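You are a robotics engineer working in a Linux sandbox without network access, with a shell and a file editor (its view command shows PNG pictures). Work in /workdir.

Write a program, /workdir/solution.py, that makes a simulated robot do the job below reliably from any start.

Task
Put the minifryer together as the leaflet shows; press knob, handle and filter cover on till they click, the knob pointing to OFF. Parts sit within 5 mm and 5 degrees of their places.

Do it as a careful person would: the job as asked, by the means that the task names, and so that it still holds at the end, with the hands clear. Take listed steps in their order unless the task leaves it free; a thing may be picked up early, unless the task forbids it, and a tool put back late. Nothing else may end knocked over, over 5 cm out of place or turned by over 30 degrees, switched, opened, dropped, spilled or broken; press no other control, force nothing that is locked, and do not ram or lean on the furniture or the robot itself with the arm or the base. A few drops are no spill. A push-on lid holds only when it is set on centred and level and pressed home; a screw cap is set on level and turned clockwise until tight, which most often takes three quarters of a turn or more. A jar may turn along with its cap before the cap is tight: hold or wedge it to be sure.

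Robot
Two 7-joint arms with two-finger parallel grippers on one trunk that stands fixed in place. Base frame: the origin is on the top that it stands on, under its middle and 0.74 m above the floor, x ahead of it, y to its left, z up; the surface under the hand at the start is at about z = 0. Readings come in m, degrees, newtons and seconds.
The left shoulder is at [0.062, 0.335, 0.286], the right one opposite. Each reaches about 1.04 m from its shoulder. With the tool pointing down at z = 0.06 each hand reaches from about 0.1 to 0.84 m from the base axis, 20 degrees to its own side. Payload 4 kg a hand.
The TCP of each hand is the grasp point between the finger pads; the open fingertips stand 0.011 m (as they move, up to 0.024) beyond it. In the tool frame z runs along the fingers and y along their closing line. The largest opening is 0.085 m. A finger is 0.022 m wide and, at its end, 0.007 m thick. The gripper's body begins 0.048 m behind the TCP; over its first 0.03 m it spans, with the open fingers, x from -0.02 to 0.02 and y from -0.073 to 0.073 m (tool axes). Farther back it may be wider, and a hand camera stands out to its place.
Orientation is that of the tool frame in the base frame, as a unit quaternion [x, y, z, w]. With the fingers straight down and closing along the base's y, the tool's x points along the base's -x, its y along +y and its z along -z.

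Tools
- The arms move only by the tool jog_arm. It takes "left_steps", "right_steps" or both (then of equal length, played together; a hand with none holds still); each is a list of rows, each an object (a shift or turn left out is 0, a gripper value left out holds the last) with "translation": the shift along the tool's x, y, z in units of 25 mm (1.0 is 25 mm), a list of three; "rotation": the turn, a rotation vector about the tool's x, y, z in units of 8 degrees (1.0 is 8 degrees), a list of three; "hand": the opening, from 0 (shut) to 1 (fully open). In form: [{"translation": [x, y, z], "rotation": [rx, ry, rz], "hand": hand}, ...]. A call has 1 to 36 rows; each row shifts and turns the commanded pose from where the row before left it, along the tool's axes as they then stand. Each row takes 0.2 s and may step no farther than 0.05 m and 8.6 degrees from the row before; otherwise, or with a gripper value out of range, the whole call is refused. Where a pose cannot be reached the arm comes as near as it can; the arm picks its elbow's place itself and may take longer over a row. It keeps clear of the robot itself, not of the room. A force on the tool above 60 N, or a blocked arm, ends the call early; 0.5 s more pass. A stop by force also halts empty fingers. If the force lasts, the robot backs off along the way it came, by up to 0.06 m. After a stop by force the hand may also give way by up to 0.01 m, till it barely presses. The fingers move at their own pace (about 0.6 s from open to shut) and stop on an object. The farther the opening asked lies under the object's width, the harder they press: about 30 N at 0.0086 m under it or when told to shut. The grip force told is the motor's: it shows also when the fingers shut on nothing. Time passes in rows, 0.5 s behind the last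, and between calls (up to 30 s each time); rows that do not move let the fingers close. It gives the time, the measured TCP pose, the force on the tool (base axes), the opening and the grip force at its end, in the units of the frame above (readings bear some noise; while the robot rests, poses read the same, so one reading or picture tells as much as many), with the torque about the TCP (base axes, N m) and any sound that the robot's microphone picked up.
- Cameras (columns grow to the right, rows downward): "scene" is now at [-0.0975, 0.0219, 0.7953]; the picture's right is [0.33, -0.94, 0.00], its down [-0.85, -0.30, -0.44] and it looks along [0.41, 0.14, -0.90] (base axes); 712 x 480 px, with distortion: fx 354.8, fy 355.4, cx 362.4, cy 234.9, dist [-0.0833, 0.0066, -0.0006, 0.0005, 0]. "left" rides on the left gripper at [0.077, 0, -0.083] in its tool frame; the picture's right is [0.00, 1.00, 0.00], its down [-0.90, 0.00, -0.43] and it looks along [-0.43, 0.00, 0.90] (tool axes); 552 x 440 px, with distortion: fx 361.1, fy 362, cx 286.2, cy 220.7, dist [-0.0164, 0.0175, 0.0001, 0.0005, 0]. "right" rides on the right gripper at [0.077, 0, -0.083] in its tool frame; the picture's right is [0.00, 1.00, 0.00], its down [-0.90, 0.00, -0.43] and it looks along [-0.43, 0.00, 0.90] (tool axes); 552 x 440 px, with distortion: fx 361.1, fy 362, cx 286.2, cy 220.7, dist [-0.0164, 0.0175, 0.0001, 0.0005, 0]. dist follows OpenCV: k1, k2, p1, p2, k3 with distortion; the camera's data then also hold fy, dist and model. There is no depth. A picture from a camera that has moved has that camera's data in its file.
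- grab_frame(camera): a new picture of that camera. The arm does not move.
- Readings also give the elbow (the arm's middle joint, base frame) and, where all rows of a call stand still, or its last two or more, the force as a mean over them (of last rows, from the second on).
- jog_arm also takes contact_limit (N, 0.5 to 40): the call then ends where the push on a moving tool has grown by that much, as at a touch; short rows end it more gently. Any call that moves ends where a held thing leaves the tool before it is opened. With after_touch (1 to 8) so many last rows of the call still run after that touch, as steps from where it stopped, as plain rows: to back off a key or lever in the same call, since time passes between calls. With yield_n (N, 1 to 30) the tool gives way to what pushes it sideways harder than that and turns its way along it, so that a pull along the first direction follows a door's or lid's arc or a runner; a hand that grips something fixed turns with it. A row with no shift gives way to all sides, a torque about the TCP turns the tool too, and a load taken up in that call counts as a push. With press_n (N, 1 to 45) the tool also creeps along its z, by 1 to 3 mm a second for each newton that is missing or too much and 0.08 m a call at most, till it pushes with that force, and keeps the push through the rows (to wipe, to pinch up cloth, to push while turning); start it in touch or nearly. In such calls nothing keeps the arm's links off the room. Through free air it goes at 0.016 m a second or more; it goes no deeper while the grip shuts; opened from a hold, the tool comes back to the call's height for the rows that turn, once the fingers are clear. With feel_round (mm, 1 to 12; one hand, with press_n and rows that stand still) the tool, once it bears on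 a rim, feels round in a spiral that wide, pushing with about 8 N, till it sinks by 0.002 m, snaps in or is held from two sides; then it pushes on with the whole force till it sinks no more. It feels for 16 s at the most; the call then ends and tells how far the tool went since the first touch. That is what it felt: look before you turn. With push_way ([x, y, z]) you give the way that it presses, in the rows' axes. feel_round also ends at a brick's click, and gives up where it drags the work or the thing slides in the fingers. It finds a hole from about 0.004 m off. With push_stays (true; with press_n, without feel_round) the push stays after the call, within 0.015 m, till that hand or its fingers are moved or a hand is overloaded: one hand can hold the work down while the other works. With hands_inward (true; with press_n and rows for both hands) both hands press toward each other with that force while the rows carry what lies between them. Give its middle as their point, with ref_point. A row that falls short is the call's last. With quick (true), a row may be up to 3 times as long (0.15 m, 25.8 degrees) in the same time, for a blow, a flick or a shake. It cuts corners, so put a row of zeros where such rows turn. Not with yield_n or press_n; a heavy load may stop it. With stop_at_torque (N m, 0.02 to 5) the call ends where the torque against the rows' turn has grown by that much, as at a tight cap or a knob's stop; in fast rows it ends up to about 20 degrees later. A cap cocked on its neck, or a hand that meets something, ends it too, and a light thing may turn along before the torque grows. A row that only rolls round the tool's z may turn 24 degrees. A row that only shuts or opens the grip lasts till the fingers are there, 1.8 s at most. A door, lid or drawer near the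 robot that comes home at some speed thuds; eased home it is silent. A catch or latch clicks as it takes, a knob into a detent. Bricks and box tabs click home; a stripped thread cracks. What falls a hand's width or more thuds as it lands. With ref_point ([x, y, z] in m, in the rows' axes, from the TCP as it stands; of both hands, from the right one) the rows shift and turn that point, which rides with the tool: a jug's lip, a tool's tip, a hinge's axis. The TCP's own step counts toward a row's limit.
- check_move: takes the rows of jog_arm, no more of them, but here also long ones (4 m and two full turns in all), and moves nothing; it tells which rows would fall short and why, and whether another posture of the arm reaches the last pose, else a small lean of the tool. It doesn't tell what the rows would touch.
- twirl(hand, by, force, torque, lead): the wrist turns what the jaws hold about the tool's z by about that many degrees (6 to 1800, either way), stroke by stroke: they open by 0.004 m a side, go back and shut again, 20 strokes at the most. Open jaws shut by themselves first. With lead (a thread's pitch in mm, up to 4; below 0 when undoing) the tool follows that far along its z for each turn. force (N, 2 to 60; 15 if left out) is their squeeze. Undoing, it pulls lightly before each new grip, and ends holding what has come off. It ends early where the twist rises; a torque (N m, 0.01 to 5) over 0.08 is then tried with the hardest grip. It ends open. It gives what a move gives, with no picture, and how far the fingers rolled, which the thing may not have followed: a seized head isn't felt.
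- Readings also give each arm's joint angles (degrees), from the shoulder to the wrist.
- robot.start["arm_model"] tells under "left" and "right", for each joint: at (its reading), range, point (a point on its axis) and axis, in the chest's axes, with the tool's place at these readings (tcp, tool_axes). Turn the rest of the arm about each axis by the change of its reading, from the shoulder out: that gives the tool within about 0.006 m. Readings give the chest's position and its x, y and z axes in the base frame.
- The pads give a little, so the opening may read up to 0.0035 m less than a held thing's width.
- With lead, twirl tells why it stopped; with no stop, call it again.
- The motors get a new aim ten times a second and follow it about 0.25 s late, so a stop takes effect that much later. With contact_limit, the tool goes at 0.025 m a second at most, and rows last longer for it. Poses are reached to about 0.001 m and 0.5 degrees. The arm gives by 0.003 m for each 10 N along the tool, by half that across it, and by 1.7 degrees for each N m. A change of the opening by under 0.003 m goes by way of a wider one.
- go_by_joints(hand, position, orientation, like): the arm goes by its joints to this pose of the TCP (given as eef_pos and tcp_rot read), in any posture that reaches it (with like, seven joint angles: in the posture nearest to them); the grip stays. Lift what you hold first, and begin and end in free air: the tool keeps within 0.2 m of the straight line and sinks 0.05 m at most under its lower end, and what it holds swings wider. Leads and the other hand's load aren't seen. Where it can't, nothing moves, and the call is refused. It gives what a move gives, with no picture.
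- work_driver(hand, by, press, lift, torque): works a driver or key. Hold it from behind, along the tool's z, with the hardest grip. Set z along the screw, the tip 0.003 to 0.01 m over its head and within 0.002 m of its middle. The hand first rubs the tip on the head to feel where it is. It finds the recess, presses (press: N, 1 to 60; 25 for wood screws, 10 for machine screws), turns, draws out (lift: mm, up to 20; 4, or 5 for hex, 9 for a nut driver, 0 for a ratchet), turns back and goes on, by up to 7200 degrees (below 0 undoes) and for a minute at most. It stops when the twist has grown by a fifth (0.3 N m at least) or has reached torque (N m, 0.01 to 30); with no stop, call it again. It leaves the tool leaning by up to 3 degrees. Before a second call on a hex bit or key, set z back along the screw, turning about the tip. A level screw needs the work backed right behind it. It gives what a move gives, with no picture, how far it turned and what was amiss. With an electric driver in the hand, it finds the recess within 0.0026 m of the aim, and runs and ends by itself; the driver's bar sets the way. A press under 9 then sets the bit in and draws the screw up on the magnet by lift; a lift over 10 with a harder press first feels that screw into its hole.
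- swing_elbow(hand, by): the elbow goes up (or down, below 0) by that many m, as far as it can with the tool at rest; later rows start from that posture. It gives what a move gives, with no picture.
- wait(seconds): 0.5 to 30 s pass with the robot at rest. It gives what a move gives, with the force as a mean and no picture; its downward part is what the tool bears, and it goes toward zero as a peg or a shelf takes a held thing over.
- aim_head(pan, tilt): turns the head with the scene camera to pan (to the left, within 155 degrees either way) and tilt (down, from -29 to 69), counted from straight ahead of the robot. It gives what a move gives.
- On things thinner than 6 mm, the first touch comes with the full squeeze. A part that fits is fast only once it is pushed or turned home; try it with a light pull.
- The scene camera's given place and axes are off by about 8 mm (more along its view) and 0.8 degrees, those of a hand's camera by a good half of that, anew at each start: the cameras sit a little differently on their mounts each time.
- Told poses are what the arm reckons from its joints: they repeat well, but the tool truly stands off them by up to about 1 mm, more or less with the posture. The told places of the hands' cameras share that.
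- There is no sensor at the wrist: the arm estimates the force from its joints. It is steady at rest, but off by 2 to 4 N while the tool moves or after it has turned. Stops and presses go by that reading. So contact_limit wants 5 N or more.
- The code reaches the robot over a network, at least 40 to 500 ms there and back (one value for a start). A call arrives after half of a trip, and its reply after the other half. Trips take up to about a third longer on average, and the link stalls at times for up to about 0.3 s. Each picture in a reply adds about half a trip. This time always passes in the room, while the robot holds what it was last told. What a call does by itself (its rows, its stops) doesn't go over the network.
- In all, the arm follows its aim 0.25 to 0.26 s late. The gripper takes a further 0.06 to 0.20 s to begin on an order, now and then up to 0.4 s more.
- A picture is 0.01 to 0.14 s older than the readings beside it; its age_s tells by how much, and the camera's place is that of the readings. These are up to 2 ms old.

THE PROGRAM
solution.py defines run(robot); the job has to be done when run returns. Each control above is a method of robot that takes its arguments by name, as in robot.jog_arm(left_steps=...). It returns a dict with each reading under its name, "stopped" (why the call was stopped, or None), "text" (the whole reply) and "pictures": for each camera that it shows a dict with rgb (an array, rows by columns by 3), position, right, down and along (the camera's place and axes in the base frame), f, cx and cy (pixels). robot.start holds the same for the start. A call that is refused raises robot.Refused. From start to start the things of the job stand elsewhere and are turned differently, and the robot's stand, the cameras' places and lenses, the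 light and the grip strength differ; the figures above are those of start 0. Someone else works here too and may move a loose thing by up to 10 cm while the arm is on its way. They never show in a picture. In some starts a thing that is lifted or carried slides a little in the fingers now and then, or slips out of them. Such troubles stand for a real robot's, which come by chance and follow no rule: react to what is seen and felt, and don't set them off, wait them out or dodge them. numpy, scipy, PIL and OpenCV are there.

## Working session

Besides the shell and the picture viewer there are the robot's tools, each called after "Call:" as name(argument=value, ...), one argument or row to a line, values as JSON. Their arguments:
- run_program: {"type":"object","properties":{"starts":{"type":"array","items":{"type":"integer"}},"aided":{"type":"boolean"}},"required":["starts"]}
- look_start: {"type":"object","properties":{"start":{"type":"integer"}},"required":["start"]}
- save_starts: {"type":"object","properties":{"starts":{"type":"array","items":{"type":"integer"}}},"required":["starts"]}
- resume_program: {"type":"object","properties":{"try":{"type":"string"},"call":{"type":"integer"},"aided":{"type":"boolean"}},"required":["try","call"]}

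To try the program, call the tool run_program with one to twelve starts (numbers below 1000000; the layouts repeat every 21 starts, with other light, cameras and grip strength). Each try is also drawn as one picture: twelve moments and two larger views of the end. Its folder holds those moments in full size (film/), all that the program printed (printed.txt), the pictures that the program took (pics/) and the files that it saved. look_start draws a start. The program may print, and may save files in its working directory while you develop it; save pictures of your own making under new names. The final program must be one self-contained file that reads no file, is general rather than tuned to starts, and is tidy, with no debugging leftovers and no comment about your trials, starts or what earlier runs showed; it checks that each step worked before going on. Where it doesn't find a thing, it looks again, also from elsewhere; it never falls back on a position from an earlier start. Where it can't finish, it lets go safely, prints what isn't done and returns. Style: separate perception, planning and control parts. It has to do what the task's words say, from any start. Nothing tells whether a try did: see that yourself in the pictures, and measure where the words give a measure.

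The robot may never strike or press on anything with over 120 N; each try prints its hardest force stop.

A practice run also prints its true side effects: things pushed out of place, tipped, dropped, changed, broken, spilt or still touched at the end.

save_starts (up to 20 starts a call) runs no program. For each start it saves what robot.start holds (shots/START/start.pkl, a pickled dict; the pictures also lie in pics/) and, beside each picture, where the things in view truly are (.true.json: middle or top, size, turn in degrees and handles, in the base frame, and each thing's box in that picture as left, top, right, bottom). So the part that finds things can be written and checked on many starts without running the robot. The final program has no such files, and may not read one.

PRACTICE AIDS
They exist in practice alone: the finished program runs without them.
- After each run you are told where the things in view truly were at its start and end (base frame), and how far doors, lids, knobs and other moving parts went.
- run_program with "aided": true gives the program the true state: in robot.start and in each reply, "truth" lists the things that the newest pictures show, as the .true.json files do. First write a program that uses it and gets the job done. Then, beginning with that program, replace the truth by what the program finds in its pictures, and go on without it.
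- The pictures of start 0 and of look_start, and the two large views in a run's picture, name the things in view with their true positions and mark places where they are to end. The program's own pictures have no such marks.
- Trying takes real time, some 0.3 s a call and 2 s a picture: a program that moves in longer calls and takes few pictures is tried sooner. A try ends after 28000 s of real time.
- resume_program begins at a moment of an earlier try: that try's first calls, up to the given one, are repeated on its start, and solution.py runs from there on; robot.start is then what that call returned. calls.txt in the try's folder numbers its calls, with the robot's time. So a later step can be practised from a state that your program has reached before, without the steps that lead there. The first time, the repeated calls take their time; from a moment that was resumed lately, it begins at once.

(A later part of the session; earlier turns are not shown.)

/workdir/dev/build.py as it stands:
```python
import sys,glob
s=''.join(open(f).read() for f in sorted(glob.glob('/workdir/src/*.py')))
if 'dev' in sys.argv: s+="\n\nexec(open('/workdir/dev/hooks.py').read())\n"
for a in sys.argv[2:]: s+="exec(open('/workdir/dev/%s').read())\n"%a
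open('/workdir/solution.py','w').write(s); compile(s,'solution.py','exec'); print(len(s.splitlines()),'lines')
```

```bash
cd /workdir; ls; ls src dev; cd dev; python ev.py '032_*' 2>&1 | tail -120
```

```text
dev
pics
runs
shots
solution.py
src
start0
dev:
__pycache__
a.py
arm_numeric.py
ba.py
base0.py
build.py
dims.py
ev.py
exp1.py
held.py
hooks.py
lib.py
mont.py
mounts7.pkl
ortho.py
parts_fitted1.py
parts_nominal.py
scenes
show.py
slips.py
solution_031.py
sub.py
surv.py
survey_collect.py
survey_fit.pkl
survey_scene.pkl
t_cal.py
t_fall.py
t_false.py
t_find.py
t_held.py
t_pan.py
t_plan.py
t_prop.py
t_right.py
t_snap.py
t_survey.py
t_why.py
tmp.py
unused.py
x_flip.py
x_meet.py
x_pan.py

src:
00_geometry.py
10_shape.py
11_parts.py
12_gripper.py
13_table.py
20_view.py
21_fit.py
22_calibrate.py
23_find.py
24_scene.py
30_arm.py
31_plan.py
32_righting.py
40_hand.py
41_crew.py
42_transfer.py
43_job.py
100 | pan L9/17 c3.1 ctr | head L19/30 c3.3 | knob L16/0 c0.2 | basket L16/0 c0.1 | handle R16/0 c0.4 | lid L5/0 c0.1 | filter L16/0 c0.1 | cover L15/10 c1.0 feel v92 slid 5/1 => worst 2.8 mm 1 deg
102 | pan L0/17 c1.3 ctr | head L15/10 c1.1 | knob L15/10 c1.1 | basket L16/0 c0.1 | handle R49/0 c5.3 RELAY | handle L16/0 c0.2 | lid L5/0 c0.1 | filter L5/0 c0.1 | cover L15/10 c0.6 729.2 !the filter cover is not where it was! | cover L5/0 c0.2 => worst 2.4 mm 1 deg
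103 | pan L0/17 c1.3 ctr | head L15/10 c0.7 | knob L6/10 c0.4 | basket L16/0 c0.1 | handle R15/10 c2.7 | lid L16/0 c0.1 | filter R4/10 c0.4 | cover L15/10 c0.5 feel+ ctr => worst 3.2 mm 2 deg
104 | pan L4/23 c4.2 ctr | head R16/0 c0.1 feel ctr | knob L16/0 c0.1 ctr | basket L16/0 c0.2 490.3 !SLIP! | basket L5/0 c0.3 v68 slid 3/1 | handle L15/10 c1.2 v79 slid 0/3 | lid L5/0 c0.1 675.6 !SLIP! | lid L16/0 c0.1 707.4 !the lid is not where it was! | lid R5/0 c0.1 | filter L15/10 c0.5 821.0 !SLIP! | filter L5/0 c0.3 | cover R15/10 c0.8 => worst 2.4 mm 1 deg
105 | pan L0/17 c1.2 375.4 !SLIP! | pan L3/17 c1.5 ctr | head R15/10 c0.8 v53 slid 6/0 | knob L5/0 c0.2 | basket L16/0 c0.2 | handle R16/0 c0.1 | lid L5/0 c0.1 | filter L4/10 c0.5 846.8 !the filter is not where it was! | filter R16/0 c0.2 | cover L7/20 c1.7 => worst 3.2 mm 1 deg
106 | pan R9/17 c1.3 ctr | head R5/0 c0.2 feel ctr | knob R16/0 c0.6 | basket L16/0 c0.2 | handle R16/0 c0.2 | lid L16/0 c0.1 | filter L15/10 c0.5 v86 slid 1/5 | cover L5/0 c0.2 772.9 !the filter cover is not where it was! | cover L16/0 c0.1 feel+ => worst 2.4 mm 1 deg
108 | pan L0/17 c1.2 ctr | head R7/20 c2.8 | knob L16/0 c0.1 | basket L16/0 c0.1 | handle L24/30 c8.0 RELAY | handle L15/10 c0.5 | lid L5/0 c0.1 | filter L5/0 c0.2 | cover R17/10 c1.5 => worst 2.4 mm 1 deg
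109 | pan L4/23 c4.7 ctr | head R16/0 c0.2 feel | knob L5/0 c0.1 | basket L5/0 c0.2 v51 slid 4/2 | handle R13/30 c4.0 v61 slid 2/6 | lid L16/0 c0.2 v71 slid 3/0 | filter L16/0 c0.1 | cover L16/0 c0.2 => worst 3.3 mm 1 deg
110 | pan L7/23 c6.4 ctr | head R15/10 c0.5 | knob R2/30 c8.4 RELAY | knob L5/0 c0.2 | basket L15/10 c0.5 | handle L47/20 c7.4 RELAY | handle R15/10 c0.5 | lid L5/0 c0.1 | filter R16/0 c0.3 | cover L6/10 c0.7 => worst 2.2 mm 1 deg
111 | pan L9/17 c2.0 ctr | head R7/20 c1.6 v28 slid 7/1 | knob L16/0 c0.1 | basket L16/0 c0.1 | handle R14/20 c3.8 v58 slid 2/3 | lid L5/0 c0.1 | filter R4/10 c0.5 | cover L5/0 c0.1 v88 slid 4/0 feel+ => worst 2.2 mm 1 deg
112 | pan L9/17 c2.1 ctr | head R16/0 c0.1 feel | knob L6/10 c1.0 ctr | basket L16/0 c0.1 | handle R50/10 c7.6 RELAY | handle R15/10 c0.5 | lid L5/0 c0.1 | filter L16/0 c0.1 | cover L15/10 c0.5 ctr => worst 2.2 mm 1 deg
115 | pan L6/17 c1.4 ctr | head R5/0 c0.2 | knob R4/10 c0.6 | basket L16/0 c0.1 | handle R16/0 c0.2 | lid R5/0 c0.1 | filter L17/10 c0.5 | cover R2/30 c3.6 => worst 3.3 mm 1 deg
```

```bash
cd /workdir; python dev/build.py; wc -l solution.py; diff solution.py dev/solution_031.py && echo same; awk 'length>120{print FILENAME": "FNR": "length}' src/*.py; cat src/00_geometry.py src/10_shape.py src/11_parts.py src/12_gripper.py src/13_table.py
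```

```text
2152 lines
2152 solution.py
same
src/13_table.py: 27: 129
src/13_table.py: 73: 127
src/24_scene.py: 120: 123
src/31_plan.py: 111: 126
src/31_plan.py: 245: 124
src/31_plan.py: 250: 122
src/32_righting.py: 37: 124
src/42_transfer.py: 172: 122
"""Assembles the minifryer in the leaflet's order.

The file has five parts: geometry, models, perception, planning and control.
Poses are 4 x 4 matrices in metres; the models are drawn in millimetres.
"""
import itertools
from collections import defaultdict
from contextlib import suppress
from copy import copy
from dataclasses import dataclass, replace
from functools import cached_property, lru_cache

import cv2
import numpy as np
from scipy.linalg import block_diag
from scipy.spatial.transform import Rotation

# ======================================================================
# Geometry
# ======================================================================

MM = 0.001
X, Y, Z = np.eye(3)


def unit(v):
    return v / np.maximum(np.linalg.norm(v, axis=-1, keepdims=True), 1e-12)


def dot(a, b):
    return np.einsum("...i,...i->...", a, b)


def pose(rotation=np.eye(3), position=(0, 0, 0)):
    result = np.eye(4)
    result[:3, :3] = rotation
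    result[:3, 3] = position
    return result


def shift(x=0.0, y=0.0, z=0.0):
    return pose(position=(x, y, z))


def turn(axis, degrees):
    return pose(Rotation.from_rotvec(np.radians(degrees) * np.asarray(axis, float)).as_matrix())


def inverse(frame):
    return pose(frame[:3, :3].T, -frame[:3, :3].T @ frame[:3, 3])


def apply(frame, points):
    return np.asarray(points) @ frame[:3, :3].T + frame[:3, 3]


def nudge(step):
    """The pose that shifts by step[:3] and turns by the rotation vector step[3:6]."""
    return pose(Rotation.from_rotvec(step[3:6]).as_matrix(), step[:3])


def step_between(a, b):
    """The step for which a @ nudge(step) is b."""
    change = inverse(a) @ b
    return np.r_[change[:3, 3], Rotation.from_matrix(change[:3, :3]).as_rotvec()]


def gap(a, b):
    """The distance (m) and the angle (degrees) between two poses."""
    step = step_between(a, b)
    return np.linalg.norm(step[:3]), np.degrees(np.linalg.norm(step[3:]))


def yaw_of(frame):
    return np.degrees(np.arctan2(frame[1, 0] - frame[0, 1], frame[0, 0] + frame[1, 1]))


def tilt_of(frame):
    return np.degrees(np.arccos(np.clip(frame[2, 2], -1, 1)))


def wrap(degrees):
    return (degrees + 180) % 360 - 180


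def level(frame):
    return shift(*frame[:3, 3]) @ turn(Z, yaw_of(frame))


def box_corners(boxes):
    """The eight corners of each box; a box is a pair of lowest and highest corner."""
    picks = np.array(list(itertools.product((0, 1), repeat=3)))
    return np.asarray(boxes)[:, picks, np.arange(3)]


def separation(boxes_a, frame_a, boxes_b, frame_b):
    """The least gap between two sets of boxes; below 0 by as much as they overlap."""
    axes_a, axes_b = frame_a[:3, :3].T, frame_b[:3, :3].T
    crossed = np.cross(axes_a[:, None], axes_b).reshape(9, 3)
    axes = np.concatenate([axes_a, axes_b, unit(crossed[dot(crossed, crossed) > 1e-6])])
    (middle_a, half_a), (middle_b, half_b) = (
        (apply(frame, boxes.mean(axis=1)) @ axes.T, np.ptp(boxes, axis=1) / 2 @ np.abs(axes @ frame[:3, :3]).T)
        for boxes, frame in ((boxes_a, frame_a), (boxes_b, frame_b)))
    return (np.abs(middle_a[:, None] - middle_b) - half_a[:, None] - half_b).max(axis=2).min()


def extent(boxes, frame):
    """The lowest and the highest x, y and z that the boxes reach."""
    corners = apply(frame, box_corners(boxes))
    return corners.min(axis=(0, 1)), corners.max(axis=(0, 1))


def rays_blocked(eye, points, boxes):
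    """For each point and box, whether the box lies between the eye and the point."""
    rays = points - eye
    scale = 1 / np.where(np.abs(rays) < 1e-9, 1e-9, rays).T.copy()[..., None]
    low, high = ((boxes[:, end] - eye).T.copy()[:, None] * scale for end in (0, 1))
    enter, leave = np.minimum(low, high).max(axis=0), np.maximum(low, high).min(axis=0)
    reach = 1 - 0.8 * MM / np.linalg.norm(rays, axis=1, keepdims=True)
    return (enter < leave) & (enter < reach) & (leave > 0)


# ======================================================================
# Models
# ======================================================================

ANY, DARK, LIGHT, RED, PALE = range(5)  # how the inside of an edge differs from its outside
OUTLINE, CREASE, PAINT, WIRE = range(4)  # why an edge shows


def rounded_rectangle(xs, ys, corner, spacing):
    """Points along a rounded rectangle at z = 0, and their outward normals."""
    centres = np.array([[xs[1] - corner, ys[1] - corner, 0], [xs[0] + corner, ys[1] - corner, 0],
                        [xs[0] + corner, ys[0] + corner, 0], [xs[1] - corner, ys[0] + corner, 0]])
    points, normals = [], []
    for side in range(4):
        a, b = centres[side], centres[(side + 1) % 4]
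        count = round(corner * np.pi / 2 / spacing)
        places = [(a, side + (i + 0.5) / count) for i in range(count)]
        count = round(np.linalg.norm(b - a) / spacing)
        places += [(a + (b - a) * (i + 0.5) / count, side + 1) for i in range(count)]
        for centre, quarters in places:
            normals.append(np.cos(quarters * np.pi / 2) * X + np.sin(quarters * np.pi / 2) * Y)
            points.append(centre + corner * normals[-1])
    return np.array(points), np.array(normals)


class Shape:
    """A rigid thing: samples of the edges that show in pictures, and boxes that fill it.

    An edge is a strip of a cylinder (of radius 0 if it is sharp) between two faces.
    """

    def __init__(self, spacing):
        self.spacing = spacing
        self.edges = {}
        self.boxes = np.zeros((0, 2, 3))
        self.opaque = np.zeros(0, bool)
        self.mesh = np.zeros((0, 3))  # points amid a dense field of edges
        self.halo = 0.0  # how far beyond its boxes it hides or blurs the edges of other things

    def box(self, xs, ys, zs, opaque=True):
        self.boxes = np.concatenate([self.boxes, [np.sort([xs, ys, zs]).T * MM]])
        self.opaque = np.append(self.opaque, opaque)
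        return len(self.boxes) - 1

    def add(self, points, tangent, face_a, face_b, radius, kind, look, owner=-1):
        count = len(points)
        vectors = dict(point=points * MM, tangent=tangent, face_a=face_a, face_b=face_b)
        scalars = dict(radius=radius * MM, kind=kind, look=look, owner=owner)
        new = {key: np.broadcast_to(value, (count, 3)) for key, value in vectors.items()}
        new.update({key: np.full(count, value) for key, value in scalars.items()})
        self.edges = {key: np.concatenate([self.edges.get(key, value[:0]), value]) for key, value in new.items()}

    def line(self, a, b, face_a, face_b, radius, kind, look, owner=-1):
        a, b = np.array(a, float), np.array(b, float)
        count = max(1, round(np.linalg.norm(b - a) / self.spacing))
        points = a + np.outer((np.arange(count) + 0.5) / count, b - a)
        self.add(points, unit(b - a), face_a, face_b, radius, kind, look, owner)

    def ring(self, xs, ys, z, corner, kind, look, radius=0, up=1, owner=-1):
        """A level edge round a rounded rectangle."""
        points, normals = rounded_rectangle(xs, ys, corner, self.spacing)
        points = points - radius * normals + (z - up * radius) * Z
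        self.add(points, np.cross(Z, normals), up * Z, normals, radius, kind, look, owner)

    def block(self, xs, ys, zs, look, radius=0, corner=0, kind=OUTLINE, solid=True, ends=(-1, 1)):
        """An upright prism with its edges rounded by radius and its corners by corner."""
        corner = max(corner, radius)
        inset = 0.3 * corner * np.array([1, -1])
        owner = self.box(xs + inset, ys + inset, zs) if solid else -1
        for up in ends:
            self.ring(xs, ys, zs[max(up, 0)], corner, kind, look, radius, up, owner=owner)
        for sx, sy in itertools.product((-1, 1), repeat=2):
            x, y = xs[max(sx, 0)] - sx * corner, ys[max(sy, 0)] - sy * corner
            self.line((x, y, zs[0] + radius), (x, y, zs[1] - radius), sx * X, sy * Y, corner, OUTLINE, look, owner)

    def walls(self, xs, ys, zs, thickness, opaque=True):
        for end, inward in ((0, thickness), (1, -thickness)):
            self.box((xs[end], xs[end] + inward), ys, zs, opaque)
            self.box(xs, (ys[end], ys[end] + inward), zs, opaque)

    def post(self, x, y, radius, zs):
        for wide, deep in ((1, 0.4), (0.92, 0.71), (0.71, 0.92), (0.4, 1)):
            self.box(span(wide * radius, x), span(deep * radius, y), zs)

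    def tub(self, half_x, half_y, zs, corner, thickness):
        """Walls round the origin, with a post in each rounded corner."""
        for side in (-1, 1):
            self.box((side * half_x, side * (half_x - thickness)), span(half_y - 0.75 * corner), zs)
            self.box(span(half_x - 0.75 * corner), (side * half_y, side * (half_y - thickness)), zs)
            for end in (-1, 1):
                post = 0.3 * corner + np.array([0, 0.7 * thickness])
                self.box(side * (half_x - post), end * (half_y - post), zs)

    def spot(self, x, y, z, radius, look, up=1):
        self.ring(span(radius, x), span(radius, y), z, radius, PAINT, look, up=up)

    def loop(self, xs, ys, z, stroke):
        """A white oval of the lettering."""
        corner = 0.49 * min(np.ptp(xs), np.ptp(ys))
        self.ring(xs, ys, z, corner, PAINT, LIGHT)
        self.ring(xs - span(stroke), ys - span(stroke), z, corner - stroke, PAINT, DARK)

    def wire(self, corners, radius, bend):
        """A bent rod, whose bends take up the length bend on each side of a corner."""
        corners = np.array(corners, float)
        for a, b in zip(corners, corners[1:]):
            along = unit(b - a) * bend
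            owner = self.box(*np.c_[np.minimum(a, b) - radius, np.maximum(a, b) + radius], opaque=False)
            self.line(a + along, b - along, Z, Z, radius, WIRE, ANY, owner)
            self.line(b - along, a + along, Z, Z, radius, WIRE, ANY, owner)

    def hoop(self, xs, ys, z, corner, radius):
        points, normals = rounded_rectangle(xs, ys, corner, self.spacing)
        for side in (-1, 1):
            self.add(points + z * Z, side * np.cross(Z, normals), Z, Z, radius, WIRE, ANY)

    @cached_property
    def bounds(self):
        return np.array([self.boxes[:, 0].min(axis=0), self.boxes[:, 1].max(axis=0)])

    @lru_cache
    def top_view(self, rest):
        """How the shape looks from above when it is tipped round x and y by the angles of rest.

        Gives its pose on the ground at the origin, some 70 points on its upper edges, and their directions.
        """
        frame = turn(X, rest[0]) @ turn(Y, rest[1])
        low, high = extent(self.boxes, frame)
        frame = shift(*-(low + high)[:2] / 2, -low[2]) @ frame
        up, edges = frame[2, :3], self.edges
        points, tangent = self.contours(10 * up)[0], edges["tangent"] @ frame[:3, :3].T
        widened = self.boxes[self.opaque] + span(4 * MM)[:, None] * (np.abs(up) < 0.1)
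        hidden = rays_blocked(10 * up, points + 6 * MM * up, widened).any(axis=1)
        upward = np.maximum(edges["face_a"] @ up, edges["face_b"] @ up * (edges["kind"] != PAINT)) > 0.6
        index = np.flatnonzero((upward | (edges["kind"] == WIRE)) & (np.abs(tangent[:, 2]) < 0.7) & ~hidden)
        picked, distance = [index[0]], np.inf
        for _ in range(min(len(index), 70) - 1):
            distance = np.minimum(distance, np.linalg.norm(points[index] - points[picked[-1]], axis=1))
            picked.append(index[distance.argmax()])
        return frame, apply(frame, points[picked]), np.degrees(np.arctan2(tangent[picked, 1], tangent[picked, 0]))

    def contours(self, eye):
        """Each edge sample as seen from eye: its point, outward direction, look and whether it shows."""
        edges = self.edges
        kind, face_a, face_b = edges["kind"], edges["face_a"], edges["face_b"]
        sight = unit(eye - edges["point"])
        facing_a, facing_b = dot(face_a, sight), dot(face_b, sight)
        outward = unit(np.cross(edges["tangent"], sight))
        away = np.where((kind == PAINT)[:, None], face_b, face_a + face_b)
        outward[(kind != WIRE) & (dot(outward, away) < 0)] *= -1
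        outline = (kind <= CREASE) & (facing_a * facing_b < 0)
        crease = (kind == CREASE) & (np.minimum(facing_a, facing_b) > 0.2)
        shows = outline | crease | (kind == WIRE) | ((kind == PAINT) & (facing_a > 0.2))
        shows &= np.abs(dot(edges["tangent"], sight)) < 0.95
        bulge = np.where(crease[:, None], unit(away), outward)
        points = edges["point"] + edges["radius"][:, None] * bulge
        return points, outward, np.where(crease, ANY, edges["look"]), shows


def span(half, centre=0):
    return np.array([centre - half, centre + half])


def merge(things, frame):
    """One shape, given in the frame, from (shape, pose) pairs that stand parallel to it."""
    whole, pieces = Shape(0), []
    for shape, place in things:
        into, points, owner = inverse(frame) @ place, shape.edges["point"], shape.edges["owner"]
        clear = np.ones(len(points), bool)
        for other, its_place in things:
            if other.halo and other is not shape:
                offsets = np.abs(apply(inverse(its_place) @ place, points)[:, None] - other.boxes.mean(axis=1))
                clear &= (offsets - np.ptp(other.boxes, axis=1) / 2).max(axis=2).min(axis=1) > 2 * other.halo
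        piece = dict(shape.edges, point=apply(into, points), owner=np.where(owner < 0, -1, owner + len(whole.boxes)))
        pieces.append({key: values[clear] for key, values in piece.items()})
        whole.boxes = np.concatenate([whole.boxes, shape.boxes + into[:3, 3]])
        whole.opaque = np.append(whole.opaque, shape.opaque)
    whole.edges = {key: np.concatenate([piece[key] for piece in pieces]) for key in pieces[0]}
    return whole


# Every part stands on z = 0 of its own frame. In the finished fryer all frames are
# parallel, with +y toward the control head and -x toward its OFF mark.

def housing_shape():
    shape = Shape(5)
    shape.hoop(span(81.8), span(86.7), 117.3, 14.0, 1.7)
    shape.block(span(83), span(88), (14, 116), ANY, corner=9.5, solid=False, ends=())
    shape.tub(82, 87, (8, 117), 14, 2)
    shape.block(span(85.5), span(90.5), (0, 14.0), DARK, radius=3, corner=5.0)
    shape.spacing = 3
    shape.block(span(20.0), (-127.9, -88), (97.0, 124.0), DARK, radius=4.7)
    socket = span(34.5), (87, 136.2), (8.0, 100.0)
    shape.block(*socket, DARK, solid=False, ends=(1,))
    shape.walls(*socket, 3)
    return shape


def pan_shape():
    shape = Shape(2.5)
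    flange = span(84.0), span(89.0), (98.8, 99.8)
    shape.block(*flange, DARK, corner=22.0, solid=False)
    shape.ring(span(72.9), span(77.9), flange[2][1], 11.2, PAINT, ANY)
    shape.spacing = 5
    shape.block(span(72.3), span(77.3), (0, 96), ANY, radius=4.0, corner=12.0, solid=False, ends=(-1,))
    shape.ring(span(69.8), span(74.4), 6.0, 4, PAINT, ANY)
    for x in span(67.0):
        shape.line((x, -65, 2.1), (x, 65, 2.1), Z, X, 0, PAINT, ANY)
    shape.tub(83, 88, (98, 99), 22, 9)
    shape.tub(74, 79, (40, 98), 13, 1)
    shape.tub(74, 79, (39, 40), 13, 4)
    shape.tub(71.5, 76.5, (3, 40), 6, 1)
    shape.box(span(70.5), span(75.5), (1, 2))
    shape.halo = 3 * MM
    return shape


def head_shape():
    shape = Shape(4)
    waist, top = 71.0, 146.0
    shape.block(span(49.6), span(22.7), (waist, top), DARK, radius=4.7)
    shape.block(span(29.0), span(17.8, -0.6), (0, waist), DARK, radius=1.5, ends=(-1,))
    riser, back, arm, floor = 20.0, -46.0, 98.5, 4.5
    wide, narrow, tip = 54.0, 20.0, -172.6
    half = [(riser, -20, arm), (riser, back, arm), (riser, back, floor), (wide, -64.0, floor),
            (wide, tip, floor), (narrow, tip, floor), (narrow, -86.0, floor)]
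    shape.wire(half + [(-x, y, z) for x, y, z in reversed(half)], 2.5, 8)
    shape.spacing = 2
    shaft = 2.8
    shape.block(span(shaft), span(shaft), (top, 154.0), ANY, corner=shaft, ends=(1,))
    shape.spot(40.4, -11.2, top + 0.5, 2.7, RED)
    shape.spacing, ink = 1.2, top + 0.3
    shape.loop((-35.6, -29.9), (-2.9, 3.2), ink, 1.3)
    for x in (-28.9, -23.9):
        shape.ring((x, x + 1.3), (-2.6, 3.0), ink, 0, PAINT, LIGHT)
        for y, out in ((3.0, Y), (2.0, -Y), (0.3, Y), (-0.7, -Y)):
            shape.line((x + 2, y, ink), (x + 5, y, ink), Z, out, 0, PAINT, LIGHT)
    shape.ring((20.8, 22.7), (-3.4, 3.4), ink, 0, PAINT, LIGHT)
    shape.loop((24.7, 29.5), (-1.2, 3.7), ink, 1.5)
    shape.loop((30.4, 35.2), (-3.4, 3.7), ink, 1.5)
    shape.loop((19.1, 22.8), (12.2, 17.1), ink, 1.3)
    return shape


def knob_shape():
    shape = Shape(2)
    disc, waist, top = 16.0, 10.3, 22.3
    shape.block(span(disc), span(disc), (0, waist), RED, radius=1.2, corner=disc)
    shape.block(span(15.0), span(6.0), (waist, top), RED, radius=2.5, ends=(1,))
    shape.spacing = 1
    shape.spot(0, 0, 0, 3.0, DARK, up=-1)
    shape.ring((-13.5, -1.9), span(1.2), top, 0, PAINT, PALE)
    return shape


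def basket_shape():
    shape = Shape(4)
    shape.hoop(span(63.0), span(63.0), 60.5, 10.8, 1.0)
    shape.walls(span(64), span(64), (0, 60), 4, opaque=False)
    shape.box(span(60), span(60), (0, 2), opaque=False)
    shape.mesh = np.array(list(itertools.product(range(-54, 55, 27), range(-54, 55, 27), (8, 56)))) * MM
    shape.spacing = 2
    strap, root, tip, under, deck = span(10.8), -62.8, -121.8, 89.0, 91.0
    shape.block(strap, (root - 2.0, root), (64, under), ANY, ends=())
    shape.block(strap, (tip, root), (under, deck), ANY)
    shape.block(span(7.0), span(5.0, -108.0), (deck, 103.3), ANY, radius=2.0, ends=(1,))
    return shape


def handle_shape():
    shape = Shape(3)
    top = 18.0
    shape.block(span(12.8), (-84.7, 11.7), (0, top), DARK, radius=2.5)
    shape.spacing = 2
    shape.spot(0, 0, top + 0.7, 6.9, RED)
    shape.ring(span(7.2), span(5.1), 0, 0, PAINT, DARK, up=-1)
    return shape


def lid_shape():
    shape = Shape(5)
    deck = 26.0
    shape.block(span(83.1), span(88.1), (6.7, deck), ANY, kind=CREASE)
    shape.box(span(70), span(75), (0, 6), opaque=False)
    shape.spacing = 3
    shape.block(span(40.0), span(8.0, -8.0), (deck, 52.0), DARK, radius=4.2, ends=(1,))
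    shape.ring(span(50.0), (-76.0, -30.0), deck + 0.6, 0, PAINT, DARK)
    vent, wide, deep, wall, mouth, top = 52.0, 33.0, 23.0, 3.0, 12.0, 35.5
    for sx in (-1, 1):
        owner = shape.box((sx * wide, sx * (wide - wall)), span(deep, vent), (deck, top))
        for z, up in ((deck, -Z), (top, Z)):
            for x, y, out in ((wide, deep, sx * X), (wide - wall, deep - wall, -sx * X)):
                shape.line((sx * x, vent - y, z), (sx * x, vent + y, z), up, out, 0, OUTLINE, DARK, owner)
        for sy in (-1, 1):
            owner = shape.box((sx * mouth, sx * wide), (vent + sy * deep, vent + sy * (deep - wall)), (deck, top))
            for z, up in ((deck, -Z), (top, Z)):
                for x, y, out in ((wide, deep, sy * Y), (wide - wall, deep - wall, -sy * Y)):
                    ends = (sx * mouth, vent + sy * y, z), (sx * x, vent + sy * y, z)
                    shape.line(*ends, up, out, 0, OUTLINE, DARK, owner)
    for slot in range(-5, 6, 2):
        shape.ring(span(2.5, slot * 4.2), span(14.2, vent), deck + 0.4, 2, PAINT, DARK)
    return shape


def filter_shape():
    shape = Shape(2)
    shape.block(span(28.2), span(18.2), (0, 8.6), ANY, kind=CREASE)
    return shape


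def cover_shape():
    shape = Shape(3)
    top = 13.0
    shape.block(span(36.0), span(26.0), (11, top), ANY, kind=CREASE, ends=(1,))
    shape.block(span(36.0), span(26.0), (0, 11), ANY, corner=3.0, ends=(-1,))
    shape.ring(span(33.6), span(23.6), 0, 0, PAINT, DARK, up=-1)
    for slot in range(-5, 6, 2):
        shape.ring(span(2.6, slot * 4.2), span(14.4), top + 0.7, 2, PAINT, DARK)
    return shape


BOARD_THICKNESS = 8 * MM


def board_shape(width):
    shape = Shape(10)
    shape.block(span(width / 2), span(170), (0, BOARD_THICKNESS / MM), ANY, kind=CREASE, ends=(1,))
    return shape


CAMERA_MOUNT = pose(np.array([[0, -0.9026, -0.4305], [1, 0, 0], [0, -0.4305, 0.9026]]), (0.077, 0, -0.083))
FULL_OPENING = 0.085
TIP_BOXES, FINGER_BOXES = 4, 16  # how many of the hand's boxes make up its fingertips, and its fingers


def fingertip(opening):
    """How far the fingertips stand beyond the TCP at this opening."""
    return np.sqrt(0.0575 ** 2 - (opening / 2 - 0.0057) ** 2) - 0.033


@lru_cache(64)
def gripper_boxes(opening):
    """Boxes that hold the hand, in the tool frame, from the fingertips to the wrist."""
    half, tip = opening / 2 / MM, fingertip(opening) / MM
    knuckle = 62 + half / 7
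    finger = [(span(11), (half, half + 7), (tip - 38, tip)),
              (span(8), (half + 7, half + 13), (tip - 38, tip - 5)),
              (span(19), (half + 3, half + 20), (tip - 54, tip - 37)),
              (span(14), (half + 18, half + 31), (tip - 56, tip - 43))]
    for share in (0.25, 0.5, 0.75, 1):
        outer = half + 31 + share * (knuckle - half - 31)
        inner = (half + 3) * (1 - share)
        finger.append((span(19), (inner, max(outer + 3, half + 26)), (tip - 62 - 36 * share, tip - 46 - 34 * share)))
    hand = Shape(1)
    for xs, ys, zs in finger:
        for side in (-1, 1):
            hand.box(xs, side * np.array(ys), zs)
    hand.box(span(20), span(30), (-100, -48))
    hand.post(0, 0, 39, (-350, -95))
    hand.box((-56, -30), span(18), (-122, -82))
    hand.box((66, 102), span(13), (-114, -79))
    hand.box((38, 70), span(5), (-126, -100))
    hand.box((38, 82), span(46), (-175, -138))
    return hand.boxes


def stand_shape(shoulders):
    """Boxes that hold the mast of the scene camera and the columns of the arms."""
    stand = Shape(1)
    stand.box((-80, 40), span(55), (0, 100))
    stand.box((-100, 60), span(30), (80, 170))
    stand.box((-200, 10), span(30), (100, 900))
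    for x, y, z in np.array(shoulders) / MM:
        stand.post(x, y, 46, (0, z))
        stand.post(x, y, 56, span(50, z))
    return stand


RIM = np.array([78.5, 0, 99]) * MM  # the middle of the pan's flange on one side


@dataclass(eq=False, repr=False)
class Grip:
    """Tool poses in a part's frame: as the part is taken, as it hangs in the fingers, as it is left."""
    take: np.ndarray
    hold: np.ndarray
    leave: np.ndarray
    width: float
    cost: float
    play: float = 6 * MM  # between each open finger and the part
    seats: bool = True  # whether it is fit for putting the part on its seat, or only for moving it


def pinch(point, yaw, width, lean):
    """The tool pose with the lowest corner of the fingertips at the height of the point.

    At yaw 0 the fingers close along y; the hand leans about that line.
    """
    tips = np.array(point) * MM + 11 * MM * abs(np.sin(np.radians(lean))) * Z
    return shift(*tips) @ turn(Z, yaw) @ turn(Y, lean) @ shift(z=fingertip(width * MM)) @ turn(Y, 180)


def pinches(point, yaw, width, costs=(0, 0), seat_lean=30):
    """The grips on two parallel faces of a part, with the camera on either side and at several leans."""
    return [Grip(*[pinch(point, yaw + side, width, lean)] * 3, width * MM, cost + (lean / 17) ** 2, seats=abs(lean) <= seat_lean)
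            for side, cost in zip((0, 180), costs) for lean in range(-50, 51, 10)]


def rim_grips():
    """The pan is held by its flange, and hangs from it till its wall rests on the outer fingertip.

    A deep grip hooks the flange over the outer pad. It needs less slant, but does not fit into the housing.
    """
    grips = []
    for side, yaw, lean in itertools.product((0, 180), (90, -90), (0, -15, 15)):
        rim, fingers = turn(Z, side) @ shift(*RIM), pinch((0, 0, -30), yaw, 10.7, lean)
        tools = [rim @ turn(Y, slant) @ fingers for slant in (17, 18.5, 0)]
        grips.append(Grip(*tools, 10.7 * MM, abs(lean) / 5, play=12 * MM))
    for side, yaw, slant in itertools.product((0, 90, 180, 270), (90, -90), (8, 0)):
        rim, fingers = turn(Z, side) @ shift(*RIM) @ shift(5 * MM * bool(side % 180)), pinch((0, 0, -50), yaw, 8, 0)
        tools = [rim @ turn(Y, angle) @ fingers for angle in (slant, 8, 8)]
        grips.append(Grip(*tools, 8 * MM, (8 - slant) / 8, play=12 * MM, seats=False))
    return grips


@dataclass(eq=False, repr=False)
class Part:
    name: str
    shape: Shape
    threshold: float  # the score at which it counts as seen
    host: "Part" = None  # what it is put on
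    seat: np.ndarray = None  # its place in the host's frame
    grips: list = ()  # for when it stands upright
    holds: list = ()  # for when it lies anyhow: a point between two faces, their normal and their distance
    rests: tuple = ()  # the turns round x and y in which it may lie after a fall, besides upright
    floor: float = None  # the height of a level face that fallen parts may come to lie on
    entry: float = 0.0  # how far above its seat it first meets the host
    drop: float = 0.0  # how far above its seat the fingers are stopped, and let go
    shy: float = 0.0  # how far in front of its seat it comes down, to pass the control head
    slack: float = np.inf  # off its seat by more than this, it is shifted to the middle
    pecks: list = ((0, 0),)  # the spots, in mm from its seat, at which it is tried
    twins: tuple = (0,)  # the turns that leave it the same
    lookalike: int = 90  # turned by multiples of this, it may be mistaken for itself
    clicks: bool = False
    rolls: bool = False  # whether it could roll off the table after a long fall


HOUSING = Part("housing", housing_shape(), 0.48)
PAN = Part("pan", pan_shape(), 0.5, HOUSING, shift(z=21 * MM),
           grips=rim_grips(),
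           holds=[((side * 78.5, 0, 78), X, 10.7) for side in (-1, 1)] + [((0, side * 83.5, 78), Y, 10.7) for side in (-1, 1)],
           rests=((84, 0), (0, 84)), floor=3 * MM, entry=103 * MM, slack=1.6 * MM, twins=(0, 180))
HEAD = Part("control head", head_shape(), 0.5, HOUSING, shift(0, 113 * MM, 28 * MM),
            grips=pinches((0, 0, 113), 0, 46),
            holds=[((x, 0, z), Y, 46) for x in (-15, 0, 15) for z in (90, 118)] + [((0, 0, 50), X, 58)],
            rests=((-90, 0), (0, 90), (0, -90)), entry=94 * MM, slack=3.2 * MM)
KNOB = Part("knob", knob_shape(), 0.45, HEAD, shift(z=146.5 * MM),
            grips=pinches((0, 0, 11.5), 0, 12),
            holds=[((0, 0, 5), apply(turn(Z, yaw), X), 32) for yaw in range(0, 180, 30)],
            rests=((180, 0), (135, 0), (-135, 0), (90, 0), (-90, 0), (0, 95), (0, -95)),
            entry=8 * MM, lookalike=20, clicks=True, rolls=True)
BASKET = Part("basket", basket_shape(), 0.5, HOUSING, shift(0, -4.5 * MM, 35 * MM),
              grips=pinches((0, -77, 82), 90, 22, seat_lean=10),
              holds=[((0, y, 89), X, 22) for y in (-77, -108)],
              rests=((-90, 0), (0, 90), (0, -90), (166, 0)), floor=2 * MM, entry=87 * MM, drop=4 * MM)
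HANDLE = Part("handle", handle_shape(), 0.62, BASKET, shift(0, -108 * MM, 91.5 * MM),
              grips=pinches((0, -3, 3), 90, 26, costs=(5, 0)) + pinches((0, -36, 3), 90, 26, seat_lean=-1)
              + pinches((0, -70, 3), 90, 26, costs=(1, 1), seat_lean=-1),
              holds=[((0, y, 9), *faces) for y in (-3, -36, -70) for faces in ((X, 26), (Z, 18))],
              rests=((0, 180), (0, 90), (0, -90)), entry=12 * MM, slack=2.8 * MM, clicks=True,
              pecks=sorted(itertools.product((0, 1.8, -1.8), (0, 1.8, -1.8, 3.6, -3.6)), key=np.linalg.norm))
LID = Part("lid", lid_shape(), 0.6, HOUSING, shift(z=114 * MM),
           grips=pinches((0, -8, 31), 0, 16),
           holds=[((0, -8, 39), Y, 16)],
           floor=26 * MM, entry=8 * MM, shy=6 * MM, slack=2.5 * MM)
FILTER = Part("filter", filter_shape(), 0.55, LID, shift(0, 52 * MM, 26 * MM),
              grips=pinches((0, 0, 3), 90, 57, seat_lean=20) + pinches((0, 0, 3), 0, 37, costs=(2, 2), seat_lean=20),
              holds=[((0, 0, 4.3), X, 57), ((-15, 0, 4.3), Y, 37), ((15, 0, 4.3), Y, 37)],
              entry=10 * MM, drop=6.5 * MM, twins=(0, 180))
COVER = Part("filter cover", cover_shape(), 0.66, LID, shift(0, 52 * MM, 26 * MM),
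             grips=pinches((0, 0, 3), 90, 72),
             holds=[((0, 0, 6.5), X, 72)] + [((x, 0, 6.5), Y, 52) for x in (-20, 0, 20)],
             rests=((180, 0), (90, 0), (0, 90)), entry=10 * MM, twins=(0, 180), clicks=True)

STEPS = PAN, HEAD, KNOB, BASKET, HANDLE, LID, FILTER, COVER
AFTER_HANDLE = STEPS[STEPS.index(HANDLE) + 1:]
PLAINEST_FIRST = LID, HOUSING, PAN, HEAD, BASKET, COVER, HANDLE, KNOB, FILTER
```

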